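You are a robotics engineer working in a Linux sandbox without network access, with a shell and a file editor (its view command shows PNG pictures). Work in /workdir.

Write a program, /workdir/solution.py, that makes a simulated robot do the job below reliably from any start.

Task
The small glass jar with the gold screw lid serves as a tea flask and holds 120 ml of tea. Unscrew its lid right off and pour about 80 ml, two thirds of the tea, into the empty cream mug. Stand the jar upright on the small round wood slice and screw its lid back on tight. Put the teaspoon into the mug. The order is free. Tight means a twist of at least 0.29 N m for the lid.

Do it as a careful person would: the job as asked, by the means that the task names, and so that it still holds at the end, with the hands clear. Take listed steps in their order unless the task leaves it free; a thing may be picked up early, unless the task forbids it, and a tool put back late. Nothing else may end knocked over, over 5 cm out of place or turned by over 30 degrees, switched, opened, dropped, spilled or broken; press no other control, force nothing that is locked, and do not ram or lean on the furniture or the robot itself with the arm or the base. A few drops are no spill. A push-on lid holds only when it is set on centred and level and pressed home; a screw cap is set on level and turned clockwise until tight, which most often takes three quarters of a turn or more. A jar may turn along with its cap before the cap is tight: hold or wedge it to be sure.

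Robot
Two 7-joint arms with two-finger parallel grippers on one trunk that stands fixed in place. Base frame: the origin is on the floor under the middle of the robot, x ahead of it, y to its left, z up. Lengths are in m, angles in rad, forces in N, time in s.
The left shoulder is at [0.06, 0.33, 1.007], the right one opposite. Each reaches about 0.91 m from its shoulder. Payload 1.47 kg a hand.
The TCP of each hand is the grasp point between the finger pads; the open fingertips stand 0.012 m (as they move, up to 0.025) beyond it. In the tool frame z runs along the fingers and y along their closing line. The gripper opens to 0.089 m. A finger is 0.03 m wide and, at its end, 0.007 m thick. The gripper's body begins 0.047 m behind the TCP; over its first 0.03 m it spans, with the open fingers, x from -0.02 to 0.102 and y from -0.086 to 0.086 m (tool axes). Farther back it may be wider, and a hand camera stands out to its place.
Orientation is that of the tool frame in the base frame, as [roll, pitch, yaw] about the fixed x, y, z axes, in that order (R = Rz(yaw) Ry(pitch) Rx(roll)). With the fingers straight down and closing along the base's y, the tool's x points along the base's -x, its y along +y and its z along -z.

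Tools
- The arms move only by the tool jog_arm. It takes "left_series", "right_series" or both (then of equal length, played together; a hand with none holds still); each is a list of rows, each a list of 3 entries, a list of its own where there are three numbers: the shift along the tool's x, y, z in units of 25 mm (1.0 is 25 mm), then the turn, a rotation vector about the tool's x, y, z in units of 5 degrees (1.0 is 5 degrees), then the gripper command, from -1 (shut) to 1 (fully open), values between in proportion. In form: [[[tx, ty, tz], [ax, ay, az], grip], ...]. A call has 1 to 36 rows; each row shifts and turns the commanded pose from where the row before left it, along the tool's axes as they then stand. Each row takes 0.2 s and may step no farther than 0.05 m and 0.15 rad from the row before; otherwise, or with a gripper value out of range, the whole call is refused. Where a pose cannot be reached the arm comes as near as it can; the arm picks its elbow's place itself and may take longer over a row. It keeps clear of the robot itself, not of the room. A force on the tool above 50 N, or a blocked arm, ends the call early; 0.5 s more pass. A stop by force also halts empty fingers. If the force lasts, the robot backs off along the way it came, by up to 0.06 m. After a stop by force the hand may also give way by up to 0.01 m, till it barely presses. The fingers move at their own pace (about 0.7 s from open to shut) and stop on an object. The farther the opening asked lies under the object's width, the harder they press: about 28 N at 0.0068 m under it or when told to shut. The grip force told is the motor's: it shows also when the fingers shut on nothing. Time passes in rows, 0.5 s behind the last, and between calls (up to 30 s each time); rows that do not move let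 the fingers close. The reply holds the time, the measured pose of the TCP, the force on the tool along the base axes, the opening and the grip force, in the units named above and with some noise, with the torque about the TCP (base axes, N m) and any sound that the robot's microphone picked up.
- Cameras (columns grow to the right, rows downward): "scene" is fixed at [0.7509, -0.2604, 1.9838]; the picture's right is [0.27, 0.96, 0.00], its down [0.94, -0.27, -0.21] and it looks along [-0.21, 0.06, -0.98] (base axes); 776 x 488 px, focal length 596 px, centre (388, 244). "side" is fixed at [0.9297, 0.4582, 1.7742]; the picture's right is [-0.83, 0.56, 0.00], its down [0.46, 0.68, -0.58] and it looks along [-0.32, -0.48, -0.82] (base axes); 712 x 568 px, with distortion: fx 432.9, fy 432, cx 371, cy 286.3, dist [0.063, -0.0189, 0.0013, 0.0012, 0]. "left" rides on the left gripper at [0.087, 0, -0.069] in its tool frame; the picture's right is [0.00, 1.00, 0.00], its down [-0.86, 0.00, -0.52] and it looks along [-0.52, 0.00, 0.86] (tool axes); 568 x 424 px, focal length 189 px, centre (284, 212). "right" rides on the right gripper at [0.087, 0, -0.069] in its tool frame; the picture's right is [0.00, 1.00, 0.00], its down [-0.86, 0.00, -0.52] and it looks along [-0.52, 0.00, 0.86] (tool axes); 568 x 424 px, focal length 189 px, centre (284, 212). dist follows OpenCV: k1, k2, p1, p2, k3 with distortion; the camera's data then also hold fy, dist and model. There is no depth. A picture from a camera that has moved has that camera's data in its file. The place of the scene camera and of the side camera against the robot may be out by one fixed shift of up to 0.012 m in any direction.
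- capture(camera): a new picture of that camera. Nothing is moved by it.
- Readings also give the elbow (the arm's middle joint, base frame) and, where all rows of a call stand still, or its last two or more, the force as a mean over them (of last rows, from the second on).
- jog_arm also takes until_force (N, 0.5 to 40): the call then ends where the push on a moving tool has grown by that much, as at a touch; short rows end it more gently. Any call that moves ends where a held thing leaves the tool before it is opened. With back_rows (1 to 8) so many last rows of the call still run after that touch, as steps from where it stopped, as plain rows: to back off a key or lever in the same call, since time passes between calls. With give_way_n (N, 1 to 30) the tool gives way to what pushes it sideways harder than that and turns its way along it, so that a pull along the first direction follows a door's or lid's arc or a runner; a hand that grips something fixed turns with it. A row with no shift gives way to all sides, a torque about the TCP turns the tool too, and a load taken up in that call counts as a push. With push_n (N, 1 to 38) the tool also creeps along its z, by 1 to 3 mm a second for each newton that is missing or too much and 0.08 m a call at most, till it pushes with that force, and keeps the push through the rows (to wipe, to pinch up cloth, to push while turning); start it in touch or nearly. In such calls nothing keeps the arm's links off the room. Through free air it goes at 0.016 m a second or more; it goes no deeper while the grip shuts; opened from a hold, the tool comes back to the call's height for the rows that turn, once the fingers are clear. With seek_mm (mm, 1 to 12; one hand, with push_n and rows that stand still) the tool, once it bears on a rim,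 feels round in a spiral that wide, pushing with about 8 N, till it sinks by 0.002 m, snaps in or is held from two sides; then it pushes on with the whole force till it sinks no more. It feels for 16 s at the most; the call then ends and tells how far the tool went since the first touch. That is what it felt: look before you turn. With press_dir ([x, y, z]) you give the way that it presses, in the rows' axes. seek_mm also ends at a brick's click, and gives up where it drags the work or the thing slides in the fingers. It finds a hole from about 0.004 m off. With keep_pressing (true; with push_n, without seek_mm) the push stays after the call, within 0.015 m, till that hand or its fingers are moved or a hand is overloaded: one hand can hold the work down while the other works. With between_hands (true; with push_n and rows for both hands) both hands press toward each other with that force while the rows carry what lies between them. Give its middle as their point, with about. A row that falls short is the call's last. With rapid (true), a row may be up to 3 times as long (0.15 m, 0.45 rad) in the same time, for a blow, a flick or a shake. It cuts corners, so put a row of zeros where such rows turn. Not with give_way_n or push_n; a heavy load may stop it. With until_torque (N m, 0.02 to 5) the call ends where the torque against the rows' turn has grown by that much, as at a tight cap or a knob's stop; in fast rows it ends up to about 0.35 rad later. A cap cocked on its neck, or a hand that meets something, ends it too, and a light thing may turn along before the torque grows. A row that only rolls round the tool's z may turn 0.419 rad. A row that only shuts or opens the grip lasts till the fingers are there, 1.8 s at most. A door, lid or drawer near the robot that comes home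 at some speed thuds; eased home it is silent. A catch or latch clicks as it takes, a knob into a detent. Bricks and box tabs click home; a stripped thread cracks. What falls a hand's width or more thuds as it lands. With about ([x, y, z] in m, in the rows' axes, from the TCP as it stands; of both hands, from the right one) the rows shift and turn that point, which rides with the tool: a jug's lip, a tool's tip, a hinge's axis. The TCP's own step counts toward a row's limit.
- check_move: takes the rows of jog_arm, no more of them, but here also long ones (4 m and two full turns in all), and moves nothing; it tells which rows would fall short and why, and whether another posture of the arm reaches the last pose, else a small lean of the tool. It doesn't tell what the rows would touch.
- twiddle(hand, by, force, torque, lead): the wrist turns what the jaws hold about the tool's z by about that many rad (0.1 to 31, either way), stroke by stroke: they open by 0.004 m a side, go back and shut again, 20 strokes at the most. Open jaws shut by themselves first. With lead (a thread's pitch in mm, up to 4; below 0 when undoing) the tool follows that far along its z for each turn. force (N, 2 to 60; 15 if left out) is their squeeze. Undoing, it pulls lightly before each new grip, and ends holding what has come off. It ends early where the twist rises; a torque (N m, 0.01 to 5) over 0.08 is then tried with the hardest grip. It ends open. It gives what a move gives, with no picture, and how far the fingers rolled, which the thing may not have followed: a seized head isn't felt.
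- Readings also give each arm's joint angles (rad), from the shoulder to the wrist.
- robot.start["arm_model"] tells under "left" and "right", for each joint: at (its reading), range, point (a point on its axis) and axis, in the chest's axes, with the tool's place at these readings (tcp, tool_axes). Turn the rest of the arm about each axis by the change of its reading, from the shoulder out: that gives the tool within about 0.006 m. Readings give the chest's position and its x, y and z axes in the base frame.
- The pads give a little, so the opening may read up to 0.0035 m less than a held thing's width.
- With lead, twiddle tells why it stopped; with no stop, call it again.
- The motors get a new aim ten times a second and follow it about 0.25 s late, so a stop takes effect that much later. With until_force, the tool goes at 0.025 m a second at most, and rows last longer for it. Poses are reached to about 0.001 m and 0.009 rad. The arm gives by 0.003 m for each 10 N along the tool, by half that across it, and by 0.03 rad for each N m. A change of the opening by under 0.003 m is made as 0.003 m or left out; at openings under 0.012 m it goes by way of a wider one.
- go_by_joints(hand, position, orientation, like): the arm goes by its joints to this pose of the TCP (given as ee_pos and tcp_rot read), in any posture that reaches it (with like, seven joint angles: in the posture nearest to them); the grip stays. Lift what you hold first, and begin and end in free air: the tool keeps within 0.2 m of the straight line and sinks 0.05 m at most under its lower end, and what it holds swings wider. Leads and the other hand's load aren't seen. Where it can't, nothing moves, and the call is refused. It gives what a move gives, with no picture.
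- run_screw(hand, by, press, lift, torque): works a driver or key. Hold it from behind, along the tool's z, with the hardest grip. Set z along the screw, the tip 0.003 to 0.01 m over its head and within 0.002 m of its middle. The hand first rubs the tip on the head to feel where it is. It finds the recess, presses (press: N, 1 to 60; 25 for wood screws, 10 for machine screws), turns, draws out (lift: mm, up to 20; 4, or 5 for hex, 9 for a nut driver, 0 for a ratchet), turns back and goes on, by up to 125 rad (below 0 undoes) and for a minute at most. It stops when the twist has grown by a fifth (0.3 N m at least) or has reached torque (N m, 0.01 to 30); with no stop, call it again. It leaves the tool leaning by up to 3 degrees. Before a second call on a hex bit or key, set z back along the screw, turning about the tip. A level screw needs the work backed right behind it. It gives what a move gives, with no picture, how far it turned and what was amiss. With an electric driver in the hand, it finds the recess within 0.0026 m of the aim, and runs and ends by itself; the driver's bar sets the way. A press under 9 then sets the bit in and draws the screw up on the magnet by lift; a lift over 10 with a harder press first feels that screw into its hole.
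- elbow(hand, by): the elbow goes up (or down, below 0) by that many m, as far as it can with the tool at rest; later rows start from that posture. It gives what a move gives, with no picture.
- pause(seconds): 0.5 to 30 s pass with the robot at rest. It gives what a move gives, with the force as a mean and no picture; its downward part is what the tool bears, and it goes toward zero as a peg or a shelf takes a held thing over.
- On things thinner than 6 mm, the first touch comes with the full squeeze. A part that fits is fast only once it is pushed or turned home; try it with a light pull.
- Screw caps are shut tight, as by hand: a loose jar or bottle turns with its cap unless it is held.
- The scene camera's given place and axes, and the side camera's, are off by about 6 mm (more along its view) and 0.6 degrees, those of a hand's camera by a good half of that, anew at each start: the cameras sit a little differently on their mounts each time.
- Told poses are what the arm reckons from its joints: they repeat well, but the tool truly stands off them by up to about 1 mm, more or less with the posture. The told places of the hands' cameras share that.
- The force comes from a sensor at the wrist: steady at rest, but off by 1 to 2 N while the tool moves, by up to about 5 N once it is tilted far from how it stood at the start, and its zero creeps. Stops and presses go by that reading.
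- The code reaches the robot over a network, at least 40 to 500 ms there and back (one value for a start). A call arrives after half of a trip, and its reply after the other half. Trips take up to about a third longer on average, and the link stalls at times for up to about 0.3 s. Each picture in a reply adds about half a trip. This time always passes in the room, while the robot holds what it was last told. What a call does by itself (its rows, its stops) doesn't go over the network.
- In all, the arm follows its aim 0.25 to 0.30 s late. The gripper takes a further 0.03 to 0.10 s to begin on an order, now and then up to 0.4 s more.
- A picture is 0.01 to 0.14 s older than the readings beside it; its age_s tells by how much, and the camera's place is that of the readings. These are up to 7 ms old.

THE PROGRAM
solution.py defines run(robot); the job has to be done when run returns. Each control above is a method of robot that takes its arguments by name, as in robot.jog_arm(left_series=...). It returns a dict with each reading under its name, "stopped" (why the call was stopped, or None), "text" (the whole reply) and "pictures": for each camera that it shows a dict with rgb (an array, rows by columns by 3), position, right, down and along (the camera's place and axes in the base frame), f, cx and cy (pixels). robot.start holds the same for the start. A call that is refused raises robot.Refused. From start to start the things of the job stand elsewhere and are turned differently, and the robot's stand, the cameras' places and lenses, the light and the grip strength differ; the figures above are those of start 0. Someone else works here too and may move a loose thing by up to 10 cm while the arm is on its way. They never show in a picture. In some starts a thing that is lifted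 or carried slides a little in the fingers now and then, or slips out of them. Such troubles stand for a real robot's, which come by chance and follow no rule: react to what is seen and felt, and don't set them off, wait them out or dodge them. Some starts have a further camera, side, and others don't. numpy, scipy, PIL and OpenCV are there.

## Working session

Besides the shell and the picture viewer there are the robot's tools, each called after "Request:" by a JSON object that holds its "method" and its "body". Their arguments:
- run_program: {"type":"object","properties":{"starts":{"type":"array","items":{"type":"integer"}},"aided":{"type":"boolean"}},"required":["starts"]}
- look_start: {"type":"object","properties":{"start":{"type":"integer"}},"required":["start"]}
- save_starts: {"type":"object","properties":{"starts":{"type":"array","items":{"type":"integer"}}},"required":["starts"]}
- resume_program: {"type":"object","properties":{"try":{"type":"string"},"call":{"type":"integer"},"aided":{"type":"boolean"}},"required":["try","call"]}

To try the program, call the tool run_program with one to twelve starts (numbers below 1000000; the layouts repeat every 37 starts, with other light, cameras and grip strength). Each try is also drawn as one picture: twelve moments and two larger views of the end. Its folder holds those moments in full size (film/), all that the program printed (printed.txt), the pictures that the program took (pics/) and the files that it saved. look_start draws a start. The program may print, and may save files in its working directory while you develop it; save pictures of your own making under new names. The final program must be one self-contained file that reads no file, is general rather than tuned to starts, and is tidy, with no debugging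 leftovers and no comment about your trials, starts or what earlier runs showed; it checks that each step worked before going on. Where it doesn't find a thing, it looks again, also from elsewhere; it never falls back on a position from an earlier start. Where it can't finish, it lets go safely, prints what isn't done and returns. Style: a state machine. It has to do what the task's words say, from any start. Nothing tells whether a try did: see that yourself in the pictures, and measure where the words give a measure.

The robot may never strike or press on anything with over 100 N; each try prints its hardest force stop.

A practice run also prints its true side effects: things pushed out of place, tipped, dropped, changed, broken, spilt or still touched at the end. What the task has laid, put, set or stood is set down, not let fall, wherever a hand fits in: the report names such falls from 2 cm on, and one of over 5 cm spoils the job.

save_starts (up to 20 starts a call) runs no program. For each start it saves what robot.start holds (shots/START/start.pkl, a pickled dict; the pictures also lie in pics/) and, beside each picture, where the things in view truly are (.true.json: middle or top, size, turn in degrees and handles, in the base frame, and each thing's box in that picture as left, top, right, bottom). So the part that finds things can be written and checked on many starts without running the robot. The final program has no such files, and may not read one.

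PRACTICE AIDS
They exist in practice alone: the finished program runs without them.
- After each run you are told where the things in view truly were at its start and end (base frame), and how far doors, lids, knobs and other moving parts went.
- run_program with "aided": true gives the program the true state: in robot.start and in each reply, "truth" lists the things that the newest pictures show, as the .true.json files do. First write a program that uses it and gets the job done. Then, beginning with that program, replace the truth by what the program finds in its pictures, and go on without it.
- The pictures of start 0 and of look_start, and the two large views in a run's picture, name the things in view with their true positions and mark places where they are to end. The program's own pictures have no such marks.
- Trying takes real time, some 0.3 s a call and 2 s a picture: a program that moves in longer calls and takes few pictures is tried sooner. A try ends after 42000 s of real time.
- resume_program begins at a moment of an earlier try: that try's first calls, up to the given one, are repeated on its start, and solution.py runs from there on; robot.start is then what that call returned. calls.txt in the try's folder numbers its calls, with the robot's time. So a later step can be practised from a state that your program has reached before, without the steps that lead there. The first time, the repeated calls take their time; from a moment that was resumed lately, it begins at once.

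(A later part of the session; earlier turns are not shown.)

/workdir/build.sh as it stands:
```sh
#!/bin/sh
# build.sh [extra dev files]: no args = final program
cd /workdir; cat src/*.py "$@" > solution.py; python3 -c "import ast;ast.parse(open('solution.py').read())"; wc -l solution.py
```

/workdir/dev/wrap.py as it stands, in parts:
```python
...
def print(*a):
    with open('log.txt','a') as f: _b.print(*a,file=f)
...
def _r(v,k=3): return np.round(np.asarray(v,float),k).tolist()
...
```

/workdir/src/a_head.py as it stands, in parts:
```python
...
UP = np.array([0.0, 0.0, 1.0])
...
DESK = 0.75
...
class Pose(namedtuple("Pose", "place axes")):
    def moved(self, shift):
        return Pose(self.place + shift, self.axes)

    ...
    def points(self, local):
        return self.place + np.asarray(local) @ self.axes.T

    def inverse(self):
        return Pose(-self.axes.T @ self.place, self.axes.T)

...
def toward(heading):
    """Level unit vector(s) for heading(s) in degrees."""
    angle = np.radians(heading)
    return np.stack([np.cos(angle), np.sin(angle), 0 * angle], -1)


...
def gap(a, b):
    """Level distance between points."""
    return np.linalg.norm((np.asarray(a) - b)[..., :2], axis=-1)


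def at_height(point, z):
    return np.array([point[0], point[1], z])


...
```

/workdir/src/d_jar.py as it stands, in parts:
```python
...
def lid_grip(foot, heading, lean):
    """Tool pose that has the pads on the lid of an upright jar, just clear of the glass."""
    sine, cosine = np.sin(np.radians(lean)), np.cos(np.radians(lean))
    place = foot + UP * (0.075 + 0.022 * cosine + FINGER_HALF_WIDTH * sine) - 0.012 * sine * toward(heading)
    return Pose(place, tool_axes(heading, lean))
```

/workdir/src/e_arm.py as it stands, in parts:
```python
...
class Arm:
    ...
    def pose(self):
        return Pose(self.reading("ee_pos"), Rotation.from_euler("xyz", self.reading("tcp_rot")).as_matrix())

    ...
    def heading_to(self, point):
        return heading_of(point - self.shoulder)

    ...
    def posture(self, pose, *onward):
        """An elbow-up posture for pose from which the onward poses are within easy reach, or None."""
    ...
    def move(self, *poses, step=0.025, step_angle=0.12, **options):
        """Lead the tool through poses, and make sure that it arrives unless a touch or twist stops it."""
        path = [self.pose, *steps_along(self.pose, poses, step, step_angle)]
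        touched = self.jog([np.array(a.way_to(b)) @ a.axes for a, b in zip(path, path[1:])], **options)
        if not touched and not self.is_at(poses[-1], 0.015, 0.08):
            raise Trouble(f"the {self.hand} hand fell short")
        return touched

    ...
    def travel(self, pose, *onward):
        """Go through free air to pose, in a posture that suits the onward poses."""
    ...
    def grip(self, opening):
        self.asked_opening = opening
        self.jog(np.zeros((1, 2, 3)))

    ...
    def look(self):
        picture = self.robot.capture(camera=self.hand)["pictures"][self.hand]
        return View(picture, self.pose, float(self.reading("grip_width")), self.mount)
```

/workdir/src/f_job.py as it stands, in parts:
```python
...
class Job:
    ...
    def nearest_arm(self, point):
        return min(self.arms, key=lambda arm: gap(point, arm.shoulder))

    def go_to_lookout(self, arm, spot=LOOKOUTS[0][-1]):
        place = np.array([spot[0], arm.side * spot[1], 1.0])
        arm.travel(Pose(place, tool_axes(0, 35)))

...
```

```bash
cd /workdir; wc -l src/*; grep -n -v -E " (survey|calibrate) " runs/011_start10/log.txt | sed -e 's/ q \[[^]]*\]//' | cut -c1-260 | head -24; grep SIGHT runs/011_start10/log.txt | head -8
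```

```text
  144 src/a_head.py
   69 src/b_view.py
  136 src/c_find.py
   35 src/d_jar.py
  128 src/e_arm.py
  495 src/f_job.py
 1007 total
25:20 [39] 33.1 take_jar go_ r 0  [0.5542, -0.2673, 0.9893] [3.136, -0.176, 0.127] F [-0.2, 0.1, -0.2] T [-0.01, -0.05, 0.0] w 0.0888 0.1 
26:21 LOOK take_jar right button jar [0.556, -0.267, 0.794] t0 y-1.0 lid [0.556, -0.267, 0.834] t0 y-1.0 teaspoon [0.655, 0.257, 0.757] t0 y-31.0
27:   SIGHT take_jar jar fit 0.86 [0.557, -0.267] err [0.7, 0.2]
28:22 [42] 35.7 take_jar jog r 5  [0.5543, -0.2667, 0.874] [-3.135, -0.175, 0.127] F [-0.1, 0.0, 0.0] T [0.0, -0.03, 0.0] w 0.0888 0.1 
29:23 LOOK take_jar right button jar [0.556, -0.267, 0.794] t0 y-1.0 lid [0.556, -0.267, 0.834] t0 y-1.0 teaspoon [0.655, 0.257, 0.757] t0 y-31.0
30:   SIGHT take_jar jar fit 0.77 [0.556, -0.266] err [-0.0, 0.9]
31:24 [44] 37.6 take_jar jog r 1  [0.5542, -0.2672, 0.8741] [-3.135, -0.174, 0.126] F [-0.2, 0.1, -0.2] T [-0.01, -0.04, 0.0] w 0.0759 0.1 
32:25 [46] 39.5 take_jar jog r 5 {'until_force': 6} [0.5535, -0.2659, 0.8493] [3.14, -0.174, 0.127] F [-0.4, -0.1, -0.4] T [0.01, -0.07, 0.0] w 0.0759 0.0 
33:26 [49] 41.3 take_jar jog r 1  [0.5536, -0.2666, 0.8494] [3.14, -0.176, 0.125] F [-0.6, -0.6, 2.2] T [0.03, -0.04, 0.0] w 0.0577 27.6 
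34:27 [55] 43.4 take_jar jog r 10  [0.5546, -0.2662, 0.9267] [3.138, -0.173, 0.126] F [-0.4, 0.0, -0.6] T [0.0, -0.07, -0.01] w 0.0 22.4 STOP stopped in row 6 (right hand): the held thing left the tool; the comma heard: crash, thud
35:take_jar: stopped in row 6 (right hand): the held thing left the tool; the commanded pose is now the measured one
36:28 [59] 44.5 recover jog l 1  [0.5604, 0.4202, 1.0001] [3.141, -0.609, -0.002] F [0.2, 0.2, 0.2] T [-0.04, 0.03, 0.0] w 0.0888 0.0 
37:29 [62] 45.6 recover go_ l 0  [0.5604, 0.4202, 1.0001] [3.141, -0.609, -0.002] F [0.1, 0.2, 0.2] T [-0.04, 0.03, -0.01] w 0.0888 0.0 
38:30 [66] 47.3 recover jog r 1  [0.5547, -0.2661, 0.9268] [3.138, -0.175, 0.126] F [-0.3, 0.1, -0.4] T [0.0, -0.05, -0.01] w 0.0888 0.0 
39:31 [80] 49.0 recover go_ r 0  [0.56, -0.4205, 1.0002] [3.141, -0.608, -0.004] F [-0.4, 0.5, -0.4] T [-0.06, -0.09, -0.06] w 0.0888 0.1 
69:survey: not found: jar
70:56 [195] 89.1 recover jog l 1  [0.4498, 0.3001, 0.9999] [3.14, -0.613, 0.002] F [0.2, 0.1, -0.1] T [-0.03, 0.01, 0.0] w 0.0888 0.1 
71:57 [200] 91.0 recover go_ l 0  [0.5609, 0.4208, 1.0003] [-3.138, -0.609, -0.002] F [0.6, 0.1, -0.5] T [-0.02, 0.02, 0.02] w 0.0888 0.0 
72:58 [201] 92.1 recover jog r 1  [0.4503, -0.2997, 1.0005] [-3.138, -0.613, -0.004] F [-0.2, 0.3, -0.9] T [-0.03, -0.12, -0.04] w 0.0888 0.1 
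73:59 [204] 93.9 recover go_ r 0  [0.5606, -0.4208, 0.9999] [-3.136, -0.609, 0.0] F [-0.1, 0.2, -0.8] T [-0.01, -0.1, -0.04] w 0.0888 0.1 
103:survey: not found: jar
104:84 [308] 134.3 recover jog l 1  [0.4505, 0.3003, 1.0005] [-3.138, -0.613, -0.003] F [0.1, 0.3, 0.2] T [-0.05, 0.02, -0.01] w 0.0888 0.0 
105:85 [312] 136.9 recover go_ l 0  [0.5596, 0.4199, 1.0002] [-3.136, -0.613, -0.005] F [0.2, 0.1, 0.0] T [-0.03, 0.02, 0.01] w 0.0888 0.0 
106:86 [315] 138.8 recover jog r 1  [0.4498, -0.3004, 1.0] [-3.14, -0.611, 0.002] F [0.0, 0.4, -0.9] T [-0.04, -0.1, -0.05] w 0.0888 0.1 
   SIGHT survey mug fit 0.82 [0.755, 0.11] err [-3.0, 2.6]
   SIGHT survey jar fit 0.80 [0.556, -0.267] err [-0.0, -0.4]
   SIGHT survey slice fit 0.93 [0.563, 0.119] err [-0.3, 2.7]
   SIGHT survey spoon fit 0.85 [0.653, 0.259] err [-2.0, 2.0] 1
   SIGHT survey mug fit 0.80 [0.757, 0.107] err [-1.7, -0.1]
   SIGHT take_jar jar fit 0.86 [0.557, -0.267] err [0.7, 0.2]
   SIGHT take_jar jar fit 0.77 [0.556, -0.266] err [-0.0, 0.9]
   SIGHT survey mug fit 0.81 [0.756, 0.109] err [-2.3, 1.3]
```

View /workdir/runs/011_start10/film.png

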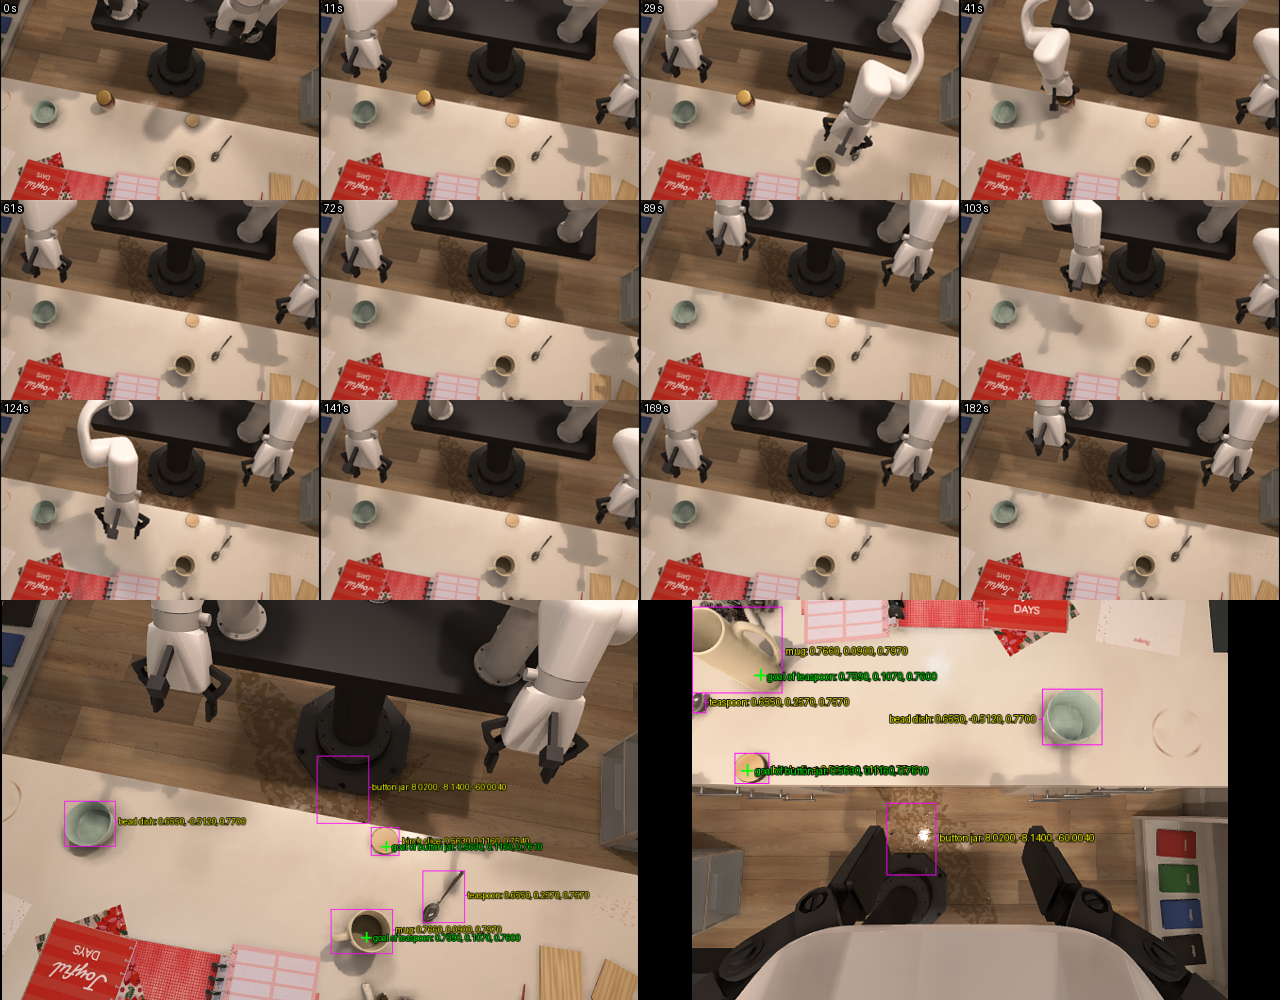

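```bash
cd /workdir; cat > dev/x1.py <<'E'
def _hook(job):
    def go():
        j=at_height(_TR['button jar']['centre'],DESK); arm=job.nearest_arm(j)
        for a in job.arms: job.go_to_lookout(a)
        def plan(j):
            for lean in range(0,50,4):
                g=lid_grip(j,arm.heading_to(j),lean)
                if arm.posture(g.moved(UP*0.1),g) is not None: return g,lean
        def rel(tag):
            arm.look(); t=_TR['button jar']; print('REL',tag,_r(arm.pose.inverse().points(t['centre'])*1000,0),t['tilt'],_r((t['centre']-j)*1000,0))
        g,lean=plan(j); arm.travel(g.moved(UP*0.1),g); arm.move(g.moved(UP*0.025)); arm.look(); k=at_height(_TR['button jar']['centre'],DESK)
        if gap(j,k)>0.003:
            print('REL moved',k-j); j=k; g,lean=plan(j); arm.move(g.moved(UP*0.025))
        arm.move(g); arm.grip(0); rel('lean %d'%lean)
        try:
            arm.move(g.moved(UP*0.1),step=0.015); rel('up')
            for i in range(2):
                arm.move(g.moved(UP*0.13+0.05*toward(arm.heading_to(j)-100)),g.moved(UP*0.1),step=0.01); rel('carry')
            arm.move(g)
        except Trouble as e:
            print('REL',e); rel('fell'); job.robot.pause(seconds=2); rel('later')
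        arm.grip(0.089); arm.move(g.moved(UP*0.1))
    job.run=go
E
./build.sh dev/wrap.py dev/x1.py
```

```text
1085 solution.py
```

Request:
{"method": "run_program", "body": {"starts": [10,47,13,14,15,17,18,19,20,21,23,24], "aided": true}}

```text
start 10: the program ran to its end; ended at 31 s after 17 calls; force stops 0; side effects: none; picture: runs/012_start10/film.png
truly, at the start (base frame, m): button jar middle [0.556, -0.267, 0.794], turned -1.0 degrees; mug middle [0.766, 0.09, 0.797], turned -66.0 degrees; birch slice middle [0.563, 0.116, 0.754], turned -46.0 degrees; teaspoon middle [0.655, 0.257, 0.757], turned -31.0 degrees; lid middle [0.556, -0.267, 0.834], turned -1.0 degrees
truly, at the end (base frame, m): button jar middle [0.556, -0.266, 0.794], turned -1.0 degrees; mug middle [0.766, 0.09, 0.797], turned -66.0 degrees; birch slice middle [0.563, 0.116, 0.754], turned -46.0 degrees; teaspoon middle [0.655, 0.257, 0.757], turned -31.0 degrees; lid middle [0.556, -0.266, 0.834], turned -1.0 degrees; bead dish middle [0.655, -0.512, 0.77], turned -90.0 degrees; plywood plaque middle [0.78, 0.51, 0.752], turned -87.0 degrees; plywood gift tag middle [0.776, 0.615, 0.752], turned -109.0 degrees; glue brush middle [0.91, 0.43, 0.755], turned -4.0 degrees; plywood gift tag middle [0.788, 0.715, 0.752], turned -95.0 degrees
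truly, parts that move: planner back cover turns from 0 (shut) to 190 (open) degrees: 184.8 at the start, 184.8 to 184.8 on the way, 184.8 at the end

start 47: the program ran to its end; ended at 24 s after 17 calls; force stops 0; side effects: none; picture: runs/012_start47/film.png
truly, at the start (base frame, m): button jar middle [0.556, -0.267, 0.794], turned -1.0 degrees; mug middle [0.766, 0.091, 0.797], turned -66.0 degrees; birch slice middle [0.563, 0.116, 0.754], turned -46.0 degrees; teaspoon middle [0.655, 0.257, 0.757], turned -31.0 degrees; lid middle [0.556, -0.267, 0.834], turned -1.0 degrees
truly, at the end (base frame, m): button jar middle [0.556, -0.268, 0.794], turned -1.0 degrees; mug middle [0.766, 0.091, 0.797], turned -66.0 degrees; birch slice middle [0.563, 0.116, 0.754], turned -46.0 degrees; teaspoon middle [0.655, 0.257, 0.757], turned -31.0 degrees; lid middle [0.556, -0.268, 0.834], turned -1.0 degrees; bead dish middle [0.655, -0.512, 0.77], turned -90.0 degrees; plywood plaque middle [0.78, 0.51, 0.752], turned -87.0 degrees; plywood gift tag middle [0.776, 0.615, 0.752], turned -109.0 degrees; glue brush middle [0.91, 0.43, 0.755], turned -4.0 degrees; plywood gift tag middle [0.788, 0.715, 0.752], turned -95.0 degrees
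truly, parts that move: planner back cover turns from 0 (shut) to 190 (open) degrees: 184.8 at the start, 184.8 to 184.8 on the way, 184.8 at the end

start 13: the program ran to its end; ended at 27 s after 17 calls; force stops 0; side effects: none; picture: runs/012_start13/film.png
truly, at the start (base frame, m): button jar middle [0.677, 0.035, 0.794], turned 135.0 degrees; mug middle [0.768, 0.306, 0.797], turned 6.0 degrees; birch slice middle [0.8, -0.145, 0.754], turned -17.0 degrees; teaspoon middle [0.643, 0.454, 0.757], turned 164.0 degrees; lid middle [0.677, 0.035, 0.834], turned 135.0 degrees
truly, at the end (base frame, m): button jar middle [0.668, 0.019, 0.794], turned 132.0 degrees; mug middle [0.768, 0.306, 0.797], turned 6.0 degrees; birch slice middle [0.8, -0.145, 0.754], turned -17.0 degrees; teaspoon middle [0.643, 0.454, 0.757], turned 164.0 degrees; lid middle [0.668, 0.019, 0.834], turned 132.0 degrees; bead dish middle [0.705, -0.385, 0.77], turned -90.0 degrees; birch stick middle [0.926, 0.182, 0.757], turned -152.0 degrees; frosted cone pick middle [0.945, 0.212, 0.773], turned -90.0 degrees; frosted pine cone middle [0.973, 0.166, 0.77], turned -90.0 degrees; card list page middle [0.998, -0.014, 0.758], its own corners [[0.876, 0.076, 0.754], [0.884, -0.104, 0.762], [1.119, -0.093, 0.763], [1.111, 0.086, 0.754]], 100% lying open; cards divider middle [0.999, -0.014, 0.757], its own corners [[0.877, 0.074, 0.753], [0.887, -0.106, 0.762], [1.121, -0.093, 0.762], [1.111, 0.087, 0.753]], 100% lying open; card list page middle [1.0, -0.015, 0.758], its own corners [[0.877, 0.073, 0.753], [0.888, -0.106, 0.762], [1.123, -0.091, 0.762], [1.111, 0.088, 0.753]], 100% lying open; birch stick middle [0.963, 0.202, 0.756], turned -152.0 degrees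; frosted pine cone middle [0.937, 0.257, 0.765], turned -90.0 degrees; wool pompom middle [1.012, 0.148, 0.764], turned -89.0 degrees; lined notes page middle [1.029, -0.032, 0.758], its own corners [[0.909, 0.061, 0.753], [0.913, -0.119, 0.763], [1.148, -0.113, 0.763], [1.144, 0.067, 0.753]], 100% lying open
truly, parts that move: planner front cover turns from -2 (shut) to 190 (open) degrees: 184.8 at the start, 184.8 to 184.8 on the way, 184.8 at the end

start 14: the program ran to its end; ended at 26 s after 17 calls; force stops 0; side effects: none; picture: runs/012_start14/film.png
truly, at the start (base frame, m): button jar middle [0.624, -0.436, 0.794], turned -136.0 degrees; mug middle [0.763, -0.037, 0.797], turned 95.0 degrees; birch slice middle [0.757, -0.152, 0.754], turned 151.0 degrees; teaspoon middle [0.749, 0.33, 0.757], turned -52.0 degrees; lid middle [0.624, -0.436, 0.834], turned -136.0 degrees
truly, at the end (base frame, m): button jar middle [0.623, -0.437, 0.794], turned -136.0 degrees; mug middle [0.763, -0.037, 0.797], turned 95.0 degrees; birch slice middle [0.757, -0.152, 0.754], turned 151.0 degrees; teaspoon middle [0.749, 0.33, 0.757], turned -52.0 degrees; lid middle [0.623, -0.437, 0.834], turned -136.0 degrees; bead dish middle [0.705, -0.6, 0.77], turned -90.0 degrees; plywood plaque middle [0.83, 0.56, 0.752], turned -87.0 degrees; floral sheet middle [0.998, -0.366, 0.751], its own corners [[0.854, -0.358, 0.75], [0.951, -0.51, 0.75], [1.149, -0.383, 0.75], [1.052, -0.231, 0.755]], 100% lying open; plywood gift tag middle [0.826, 0.665, 0.752], turned -109.0 degrees
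truly, parts that move: top right pedestal drawer slides from 0 (shut) to 393 (open) mm: 0 at the start, 0 to 0 on the way, 0 at the end

start 15: the program ran to its end; ended at 28 s after 17 calls; force stops 0; side effects: none; picture: runs/012_start15/film.png
truly, at the start (base frame, m): button jar middle [0.724, -0.134, 0.794], turned -92.0 degrees; mug middle [0.665, 0.155, 0.797], turned 77.0 degrees; birch slice middle [0.63, -0.087, 0.754], turned 46.0 degrees; teaspoon middle [0.715, 0.337, 0.757], turned 34.0 degrees
truly, at the end (base frame, m): button jar middle [0.723, -0.135, 0.794], turned -92.0 degrees; mug middle [0.665, 0.155, 0.797], turned 77.0 degrees; birch slice middle [0.63, -0.087, 0.754], turned 46.0 degrees; teaspoon middle [0.715, 0.337, 0.757], turned 34.0 degrees; lid middle [0.723, -0.135, 0.834], turned -92.0 degrees; card list page middle [0.998, -0.014, 0.758], its own corners [[0.876, 0.076, 0.754], [0.884, -0.104, 0.762], [1.119, -0.093, 0.763], [1.111, 0.086, 0.754]], 100% lying open; cards divider middle [0.999, -0.014, 0.757], its own corners [[0.877, 0.074, 0.753], [0.887, -0.106, 0.762], [1.121, -0.093, 0.762], [1.111, 0.087, 0.753]], 100% lying open; disc planner middle [1.031, -0.119, 0.766], turned -89.0 degrees; card list page middle [1.0, -0.015, 0.758], its own corners [[0.877, 0.073, 0.753], [0.888, -0.106, 0.762], [1.123, -0.091, 0.762], [1.111, 0.088, 0.753]], 100% lying open; bead dish middle [0.705, -0.443, 0.77], turned -90.0 degrees; planner back cover middle [1.033, -0.218, 0.755], turned to 184.8 degrees (shut 0.0, open 190.0); lined notes page middle [1.029, -0.032, 0.758], its own corners [[0.909, 0.061, 0.753], [0.913, -0.119, 0.763], [1.148, -0.113, 0.763], [1.144, 0.067, 0.753]], 100%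 lying open; menu divider middle [1.03, -0.03, 0.757], its own corners [[0.909, 0.061, 0.752], [0.913, -0.119, 0.762], [1.148, -0.113, 0.762], [1.143, 0.076, 0.752]], 100% lying open; planner front cover middle [1.028, -0.02, 0.755], turned to 184.8 degrees (shut -2.0, open 190.0); plywood plaque middle [0.83, 0.56, 0.752], turned -87.0 degrees; floral sheet middle [0.998, -0.366, 0.751], its own corners [[0.854, -0.358, 0.75], [0.951, -0.51, 0.75], [1.149, -0.383, 0.75], [1.052, -0.231, 0.755]], 100% lying open
truly, parts that move: planner back cover turns from 0 (shut) to 190 (open) degrees: 184.8 at the start, 184.8 to 184.8 on the way, 184.8 at the end; planner front cover turns from -2 (shut) to 190 (open) degrees: 184.8 at the start, 184.8 to 184.8 on the way, 184.8 at the end

start 17: the program ran to its end; ended at 26 s after 17 calls; force stops 0; side effects: none; picture: runs/012_start17/film.png
truly, at the start (base frame, m): button jar middle [0.765, 0.052, 0.794], turned -96.0 degrees; mug middle [0.745, 0.315, 0.797], turned -37.0 degrees; birch slice middle [0.798, 0.2, 0.754], turned -100.0 degrees; teaspoon middle [0.636, 0.428, 0.757], turned -98.0 degrees
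truly, at the end (base frame, m): button jar middle [0.766, 0.052, 0.794], turned -96.0 degrees; mug middle [0.745, 0.315, 0.797], turned -37.0 degrees; birch slice middle [0.798, 0.2, 0.754], turned -100.0 degrees; teaspoon middle [0.636, 0.428, 0.757], turned -98.0 degrees; lid middle [0.766, 0.052, 0.834], turned -96.0 degrees; bead dish middle [0.705, -0.363, 0.77], turned -90.0 degrees; card list page middle [0.998, 0.036, 0.758], its own corners [[0.876, 0.126, 0.754], [0.884, -0.054, 0.762], [1.119, -0.043, 0.763], [1.111, 0.137, 0.754]], 100% lying open; cards divider middle [0.999, 0.037, 0.757], its own corners [[0.877, 0.124, 0.753], [0.887, -0.056, 0.762], [1.121, -0.043, 0.762], [1.111, 0.137, 0.753]], 100% lying open; card list page middle [1.0, 0.035, 0.758], its own corners [[0.877, 0.123, 0.753], [0.888, -0.056, 0.762], [1.123, -0.041, 0.762], [1.111, 0.138, 0.753]], 100% lying open; birch stick middle [0.926, 0.232, 0.757], turned -152.0 degrees; frosted pine cone middle [0.972, 0.216, 0.77], turned -90.0 degrees; lined notes page middle [1.029, 0.018, 0.758], its own corners [[0.909, 0.111, 0.753], [0.913, -0.069, 0.763], [1.148, -0.063, 0.763], [1.144, 0.117, 0.753]], 100% lying open; planner front cover middle [1.028, 0.03, 0.755], turned to 184.8 degrees (shut -2.0, open 190.0); frosted cone pick middle [0.945, 0.262, 0.773], turned -90.0 degrees; birch stick middle [0.963, 0.252, 0.756], turned -152.0 degrees; wool pompom middle [1.012, 0.199, 0.764], turned -89.0 degrees
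truly, parts that move: planner front cover turns from -2 (shut) to 190 (open) degrees: 184.8 at the start, 184.8 to 184.8 on the way, 184.8 at the end

start 18: the program ran to its end; ended at 26 s after 17 calls; force stops 0; side effects: none; picture: runs/012_start18/film.png
truly, at the start (base frame, m): button jar middle [0.684, -0.216, 0.794], turned 54.0 degrees; mug middle [0.668, 0.107, 0.797], turned 81.0 degrees; birch slice middle [0.627, -0.086, 0.754], turned -95.0 degrees; teaspoon middle [0.716, 0.38, 0.757], turned -28.0 degrees
truly, at the end (base frame, m): button jar middle [0.684, -0.216, 0.794], turned 54.0 degrees; mug middle [0.668, 0.107, 0.797], turned 81.0 degrees; birch slice middle [0.627, -0.086, 0.754], turned -95.0 degrees; teaspoon middle [0.716, 0.38, 0.757], turned -28.0 degrees; lid middle [0.684, -0.216, 0.834], turned 54.0 degrees; plywood plaque middle [0.83, 0.51, 0.752], turned -87.0 degrees; disc planner middle [1.031, -0.169, 0.766], turned -89.0 degrees; bead dish middle [0.75, -0.56, 0.77], turned -90.0 degrees; card list page middle [0.998, -0.064, 0.758], its own corners [[0.876, 0.026, 0.754], [0.884, -0.154, 0.762], [1.119, -0.143, 0.763], [1.111, 0.036, 0.754]], 100% lying open; cards divider middle [0.999, -0.064, 0.757], its own corners [[0.877, 0.024, 0.753], [0.887, -0.156, 0.762], [1.121, -0.143, 0.762], [1.111, 0.037, 0.753]], 100% lying open; card list page middle [1.0, -0.065, 0.758], its own corners [[0.877, 0.023, 0.753], [0.888, -0.156, 0.762], [1.123, -0.141, 0.762], [1.111, 0.038, 0.753]], 100% lying open; planner back cover middle [1.033, -0.268, 0.755], turned to 184.8 degrees (shut 0.0, open 190.0); plywood gift tag middle [0.826, 0.615, 0.752], turned -109.0 degrees; lined notes page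 middle [1.029, -0.082, 0.758], its own corners [[0.909, 0.011, 0.753], [0.913, -0.169, 0.763], [1.148, -0.163, 0.763], [1.144, 0.017, 0.753]], 100% lying open; menu divider middle [1.03, -0.08, 0.757], its own corners [[0.909, 0.011, 0.752], [0.913, -0.169, 0.762], [1.148, -0.163, 0.762], [1.143, 0.026, 0.752]], 100% lying open; planner front cover middle [1.028, -0.07, 0.755], turned to 184.8 degrees (shut -2.0, open 190.0)
truly, parts that move: planner back cover turns from 0 (shut) to 190 (open) degrees: 184.8 at the start, 184.8 to 184.8 on the way, 184.8 at the end; planner front cover turns from -2 (shut) to 190 (open) degrees: 184.8 at the start, 184.8 to 184.8 on the way, 184.8 at the end

start 19: the program ran to its end; ended at 22 s after 14 calls; force stops 0; side effects: none; picture: runs/012_start19/film.png
truly, at the start (base frame, m): button jar middle [0.754, -0.412, 0.794], turned 135.0 degrees; mug middle [0.691, -0.059, 0.797], turned 156.0 degrees; birch slice middle [0.707, -0.234, 0.754], turned -1.0 degrees; teaspoon middle [0.648, 0.163, 0.757], turned 14.0 degrees
truly, at the end (base frame, m): button jar middle [0.752, -0.411, 0.794], turned 135.0 degrees; mug middle [0.691, -0.059, 0.797], turned 156.0 degrees; birch slice middle [0.707, -0.234, 0.754], turned -1.0 degrees; teaspoon middle [0.648, 0.163, 0.757], turned 14.0 degrees; lid middle [0.752, -0.411, 0.834], turned 135.0 degrees; bead dish middle [0.705, -0.58, 0.77], turned -90.0 degrees; floral sheet middle [0.998, -0.366, 0.751], its own corners [[0.854, -0.358, 0.75], [0.951, -0.51, 0.75], [1.149, -0.383, 0.75], [1.052, -0.231, 0.755]], 100% lying open; striped divider middle [1.029, -0.392, 0.752], its own corners [[0.918, -0.3, 0.754], [0.905, -0.479, 0.751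], [1.14, -0.496, 0.751], [1.152, -0.316, 0.752]], 100% lying open; tree page middle [1.03, -0.391, 0.751], its own corners [[0.919, -0.299, 0.753], [0.907, -0.479, 0.751], [1.141, -0.495, 0.751], [1.154, -0.316, 0.752]], 100% lying open; budget divider middle [1.036, -0.395, 0.751], its own corners [[0.924, -0.303, 0.753], [0.912, -0.483, 0.751], [1.146, -0.498, 0.75], [1.158, -0.319, 0.751]], 100% lying open; unpunched recipe page middle [0.989, -0.645, 0.75], its own corners [[1.086, -0.761, 0.75], [1.12, -0.584, 0.75], [0.89, -0.539, 0.75], [0.855, -0.716, 0.75]], 100% lying open; planner back cover middle [1.033, -0.218, 0.755], turned to 184.8 degrees (shut 0.0, open 190.0); plywood plaque middle [0.83, 0.56, 0.752], turned -87.0 degrees; plywood gift tag middle [0.826, 0.665, 0.752], turned -109.0 degrees; disc planner middle [1.031, -0.119, 0.766], turned -89.0 degrees
truly, parts that move: planner back cover turns from 0 (shut) to 190 (open) degrees: 184.8 at the start, 184.8 to 184.8 on the way, 184.8 at the end; top right pedestal drawer slides from 0 (shut) to 393 (open) mm: 0 at the start, 0 to 0 on the way, 0 at the end

start 20: the program ran to its end; ended at 27 s after 17 calls; force stops 0; side effects: none; picture: runs/012_start20/film.png
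truly, at the start (base frame, m): button jar middle [0.659, -0.412, 0.794], turned -11.0 degrees; mug middle [0.649, -0.046, 0.797], turned 28.0 degrees; birch slice middle [0.806, 0.016, 0.754], turned -118.0 degrees; teaspoon middle [0.624, 0.195, 0.757], turned 126.0 degrees
truly, at the end (base frame, m): button jar middle [0.66, -0.407, 0.794], turned -11.0 degrees; mug middle [0.649, -0.046, 0.797], turned 28.0 degrees; birch slice middle [0.806, 0.016, 0.754], turned -118.0 degrees; teaspoon middle [0.624, 0.195, 0.757], turned 126.0 degrees; lid middle [0.66, -0.407, 0.834], turned -11.0 degrees; bead dish middle [0.659, -0.56, 0.77], turned -90.0 degrees; plywood plaque middle [0.83, 0.51, 0.752], turned -87.0 degrees; floral sheet middle [0.998, -0.416, 0.751], its own corners [[0.854, -0.408, 0.75], [0.951, -0.56, 0.75], [1.149, -0.433, 0.75], [1.052, -0.281, 0.755]], 100% lying open; plywood gift tag middle [0.826, 0.615, 0.752], turned -109.0 degrees; striped divider middle [1.029, -0.442, 0.752], its own corners [[0.918, -0.349, 0.754], [0.905, -0.529, 0.751], [1.14, -0.545, 0.751], [1.152, -0.366, 0.752]], 100% lying open; tree page middle [1.031, -0.441, 0.751], its own corners [[0.919, -0.349, 0.753], [0.907, -0.529, 0.751], [1.141, -0.545, 0.751], [1.154, -0.365, 0.752]], 100% lying open; budget divider middle [1.036, -0.445, 0.751], its own corners [[0.924, -0.353, 0.753], [0.912, -0.532, 0.751], [1.147, -0.548, 0.75], [1.158, -0.368, 0.751]], 100% lying open; planner back cover middle [1.033, -0.268, 0.755], turned to 184.8 degrees (shut 0.0, open 190.0)
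truly, parts that move: planner back cover turns from 0 (shut) to 190 (open) degrees: 184.8 at the start, 184.8 to 184.8 on the way, 184.8 at the end; top right pedestal drawer slides from 0 (shut) to 393 (open) mm: 0 at the start, 0 to 0 on the way, 0 at the end

start 21: the program ran to its end; ended at 32 s after 17 calls; force stops 0; side effects: none; picture: runs/012_start21/film.png
truly, at the start (base frame, m): button jar middle [0.78, -0.324, 0.794], turned 148.0 degrees; mug middle [0.806, -0.039, 0.797], turned 92.0 degrees; birch slice middle [0.616, -0.395, 0.754], turned 50.0 degrees; teaspoon middle [0.66, 0.3, 0.757], turned -150.0 degrees
truly, at the end (base frame, m): button jar middle [0.779, -0.323, 0.794], turned 149.0 degrees; mug middle [0.806, -0.039, 0.797], turned 92.0 degrees; birch slice middle [0.616, -0.395, 0.754], turned 50.0 degrees; teaspoon middle [0.66, 0.3, 0.757], turned -150.0 degrees; lid middle [0.779, -0.323, 0.834], turned 149.0 degrees; floral sheet middle [0.998, -0.366, 0.751], its own corners [[0.854, -0.358, 0.75], [0.951, -0.51, 0.75], [1.149, -0.383, 0.75], [1.052, -0.231, 0.755]], 100% lying open; striped divider middle [1.029, -0.392, 0.752], its own corners [[0.918, -0.3, 0.754], [0.905, -0.479, 0.751], [1.14, -0.496, 0.751], [1.152, -0.316, 0.752]], 100% lying open; tree page middle [1.03, -0.391, 0.751], its own corners [[0.919, -0.299, 0.753], [0.907, -0.479, 0.751], [1.141, -0.495, 0.751], [1.154, -0.316, 0.752]], 100% lying open; bead dish middle [0.705, -0.588, 0.77], turned -90.0 degrees; budget divider middle [1.036, -0.395, 0.751], its own corners [[0.924, -0.303, 0.753], [0.912, -0.483, 0.751], [1.146, -0.498, 0.75], [1.158, -0.319, 0.751]], 100% lying open; planner back cover middle [1.033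, -0.218, 0.755], turned to 184.8 degrees (shut 0.0, open 190.0); disc planner middle [1.031, -0.119, 0.766], turned -89.0 degrees; plywood plaque middle [0.83, 0.56, 0.752], turned -87.0 degrees; card list page middle [0.998, -0.014, 0.758], its own corners [[0.876, 0.076, 0.754], [0.884, -0.104, 0.762], [1.119, -0.093, 0.763], [1.111, 0.086, 0.754]], 100% lying open; card list page middle [1.0, -0.015, 0.758], its own corners [[0.877, 0.073, 0.753], [0.888, -0.106, 0.762], [1.123, -0.091, 0.762], [1.111, 0.088, 0.753]], 100% lying open; cards divider middle [0.999, -0.014, 0.757], its own corners [[0.877, 0.074, 0.753], [0.887, -0.106, 0.762], [1.121, -0.093, 0.762], [1.111, 0.087, 0.753]], 100% lying open
truly, parts that move: planner back cover turns from 0 (shut) to 190 (open) degrees: 184.8 at the start, 184.8 to 184.8 on the way, 184.8 at the end

start 23: the program ran to its end; ended at 35 s after 17 calls; force stops 0; side effects: none; picture: runs/012_start23/film.png
truly, at the start (base frame, m): button jar middle [0.618, 0.021, 0.794], turned -105.0 degrees; mug middle [0.675, 0.171, 0.797], turned -15.0 degrees; birch slice middle [0.782, 0.053, 0.754], turned 43.0 degrees; teaspoon middle [0.595, 0.459, 0.757], turned -91.0 degrees; lid middle [0.618, 0.021, 0.834], turned -105.0 degrees
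truly, at the end (base frame, m): button jar middle [0.617, 0.021, 0.794], turned -105.0 degrees; mug middle [0.675, 0.171, 0.797], turned -15.0 degrees; birch slice middle [0.782, 0.053, 0.754], turned 43.0 degrees; teaspoon middle [0.595, 0.459, 0.757], turned -91.0 degrees; lid middle [0.617, 0.021, 0.834], turned -105.0 degrees; bead dish middle [0.705, -0.409, 0.77], turned -90.0 degrees; birch stick middle [0.926, 0.232, 0.757], turned -152.0 degrees; card list page middle [0.998, 0.036, 0.758], its own corners [[0.876, 0.126, 0.754], [0.884, -0.054, 0.762], [1.119, -0.043, 0.763], [1.111, 0.136, 0.754]], 100% lying open; cards divider middle [0.999, 0.036, 0.757], its own corners [[0.877, 0.124, 0.753], [0.887, -0.056, 0.762], [1.121, -0.043, 0.762], [1.111, 0.137, 0.753]], 100% lying open; card list page middle [1.0, 0.035, 0.758], its own corners [[0.877, 0.123, 0.753], [0.888, -0.056, 0.762], [1.123, -0.041, 0.762], [1.111, 0.138, 0.753]], 100% lying open; frosted pine cone middle [0.973, 0.216, 0.77], turned -90.0 degrees; frosted cone pick middle [0.945, 0.262, 0.773], turned -90.0 degrees
truly, parts that move: planner front cover turns from -2 (shut) to 190 (open) degrees: 184.8 at the start, 184.8 to 184.8 on the way, 184.8 at the end

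start 24: the program ran to its end; ended at 26 s after 17 calls; force stops 0; side effects: none; picture: runs/012_start24/film.png
truly, at the start (base frame, m): button jar middle [0.7, -0.238, 0.794], turned -70.0 degrees; mug middle [0.805, -0.02, 0.797], turned -106.0 degrees; birch slice middle [0.681, -0.118, 0.754], turned 153.0 degrees; teaspoon middle [0.787, 0.216, 0.757], turned -160.0 degrees
truly, at the end (base frame, m): button jar middle [0.7, -0.238, 0.794], turned -70.0 degrees; mug middle [0.805, -0.02, 0.797], turned -106.0 degrees; birch slice middle [0.681, -0.118, 0.754], turned 153.0 degrees; teaspoon middle [0.787, 0.216, 0.757], turned -160.0 degrees; lid middle [0.7, -0.238, 0.834], turned -70.0 degrees; bead dish middle [0.768, -0.56, 0.77], turned -90.0 degrees; plywood plaque middle [0.83, 0.51, 0.752], turned -87.0 degrees; disc planner middle [1.031, -0.169, 0.766], turned -89.0 degrees; planner back cover middle [1.033, -0.268, 0.755], turned to 184.8 degrees (shut 0.0, open 190.0); card list page middle [0.998, -0.064, 0.758], its own corners [[0.876, 0.026, 0.754], [0.884, -0.154, 0.762], [1.119, -0.143, 0.763], [1.111, 0.036, 0.754]], 100% lying open; cards divider middle [0.999, -0.064, 0.757], its own corners [[0.877, 0.024, 0.753], [0.887, -0.156, 0.762], [1.121, -0.143, 0.762], [1.111, 0.037, 0.753]], 100% lying open; card list page middle [1.0, -0.065, 0.758], its own corners [[0.877, 0.023, 0.753], [0.888, -0.156, 0.762], [1.123, -0.141, 0.762], [1.111, 0.038, 0.753]], 100% lying open; floral sheet middle [0.998, -0.416, 0.751], its own corners [[0.854, -0.408, 0.75], [0.951, -0.56, 0.75], [1.149, -0.433, 0.75], [1.052, -0.281, 0.755]], 100% lying open; lined notes page middle [1.029, -0.082, 0.758], its own corners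 [[0.909, 0.011, 0.753], [0.913, -0.169, 0.763], [1.148, -0.163, 0.763], [1.144, 0.017, 0.753]], 100% lying open; plywood gift tag middle [0.826, 0.615, 0.752], turned -109.0 degrees; party divider middle [1.029, -0.08, 0.757], its own corners [[0.909, 0.011, 0.753], [0.913, -0.169, 0.762], [1.148, -0.163, 0.763], [1.144, 0.017, 0.753]], 100% lying open
truly, parts that move: planner back cover turns from 0 (shut) to 190 (open) degrees: 184.8 at the start, 184.8 to 184.8 on the way, 184.8 at the end
```

```bash
cd /workdir; for d in runs/012_*; do echo $d $(grep REL $d/log.txt | sed 's/REL//; s/\.0//g' | cut -c1-70 | tr '\n' '|'); done
```

```text
runs/012_start10 lean 0 [1, 0, 53] 0 [0, 0, 44]| up [1, -0, 53] 0 [1, 0, 144]| carry [1, -0, 52] 0 [1, 0, 144]| carry [-0, -0, 53] 0 [-1, 0, 144]|
runs/012_start13 lean 4 [-3, -0, 53] 0 [0, 0, 44]| up [-2, 0, 52] 1 [1, 0, 145]| carry [-3, 0, 53] 1 [0, 0, 145]| carry [-3, -0, 52] 0 [1, 0, 146]|
runs/012_start14 lean 0 [-0, -0, 53] 0 [0, 0, 44]| up [0, -0, 52] 0 [0, 0, 144]| carry [-0, 0, 53] 0 [0, 0, 145]| carry [0, -1, 53] 1 [0, 1, 144]|
runs/012_start15 lean 4 [-4, -0, 55] 0 [0, 0, 44]| up [-4, 0, 54] 0 [-1, -1, 143]| carry [-4, -0, 54] 0 [-2, 0, 144]| carry [-4, -0, 55] 0 [-1, 1, 143]|
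runs/012_start17 lean 16 [-12, 0, 55] 0 [0, 0, 44]| up [-12, 1, 55] 0 [0, -1, 144]| carry [-12, -0, 55] 1 [1, -1, 145]| carry [-12, 0, 55] 0 [0, 0, 144]|
runs/012_start18 lean 0 [0, -1, 53] 0 [0, 0, 44]| up [1, -1, 52] 0 [0, 1, 144]| carry [1, -1, 53] 0 [0, 1, 145]| carry [0, -1, 53] 1 [0, 1, 144]|
runs/012_start19 lean 4 [-3, 1, 53] 0 [0, 0, 44]| stopped in row 6 (right hand): the held thing left the tool; the comm| fell [-9, -0, 132] 0 [-2, 1, 44]| later [-9, -0, 132] 0 [-2, 1, 44]|
runs/012_start20 lean 0 [1, -1, 52] 0 [0, 1, 44]| up [1, -1, 52] 0 [1, 1, 144]| carry [1, -1, 52] 0 [1, 1, 146]| carry [1, -0, 52] 0 [0, 0, 144]|
runs/012_start21 lean 8 [-6, 0, 55] 0 [0, 0, 44]| up [-6, 0, 54] 0 [0, 0, 143]| carry [-6, 0, 54] 0 [-1, 0, 145]| carry [-6, -0, 55] 0 [0, 0, 144]|
runs/012_start23 lean 0 [-1, 0, 54] 0 [0, 0, 44]| up [-1, 0, 54] 0 [-1, 0, 143]| carry [-1, -0, 54] 0 [-1, 1, 143]| carry [-1, 1, 53] 0 [-1, -1, 144]|
runs/012_start24 lean 0 [-0, 0, 53] 0 [0, 0, 44]| up [0, 0, 53] 0 [0, -1, 143]| carry [-0, -0, 53] 0 [0, 1, 144]| carry [-0, 0, 53] 0 [-1, -1, 144]|
runs/012_start47 lean 0 [-1, 0, 54] 0 [0, 0, 44]| up [-1, -0, 54] 0 [-1, 0, 143]| carry [-0, -1, 53] 0 [-1, 1, 144]| carry [0, 0, 53] 0 [0, 0, 143]|
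```

```bash
cd /workdir; ls; cat build.sh; wc -l src/*.py dev/*.py; ls runs | tail -30
```

```text
build.sh
dev
mont.py
pics
runs
shots
solution.py
src
start0
summ.py
summ2.py
#!/bin/sh
# build.sh [extra dev files]: no args = final program
cd /workdir; cat src/*.py "$@" > solution.py; python3 -c "import ast;ast.parse(open('solution.py').read())"; wc -l solution.py
  144 src/a_head.py
   69 src/b_view.py
  136 src/c_find.py
   35 src/d_jar.py
  128 src/e_arm.py
  495 src/f_job.py
   94 dev/base.py
   21 dev/data.py
   31 dev/e1.py
   38 dev/e2.py
   30 dev/e3.py
   32 dev/e4.py
   49 dev/e5.py
   34 dev/e6.py
   14 dev/e7.py
    2 dev/nopour.py
   31 dev/vis.py
   55 dev/wrap.py
   23 dev/x1.py
 1461 total
004_start9
005_start2
006_start2
007_start2
008_start2
009_start0
009_start10
009_start11
009_start12
009_start16
009_start22
009_start26
009_start3
009_start31
009_start8
010_start0
011_start0
011_start10
012_start10
012_start13
012_start14
012_start15
012_start17
012_start18
012_start19
012_start20
012_start21
012_start23
012_start24
012_start47
```

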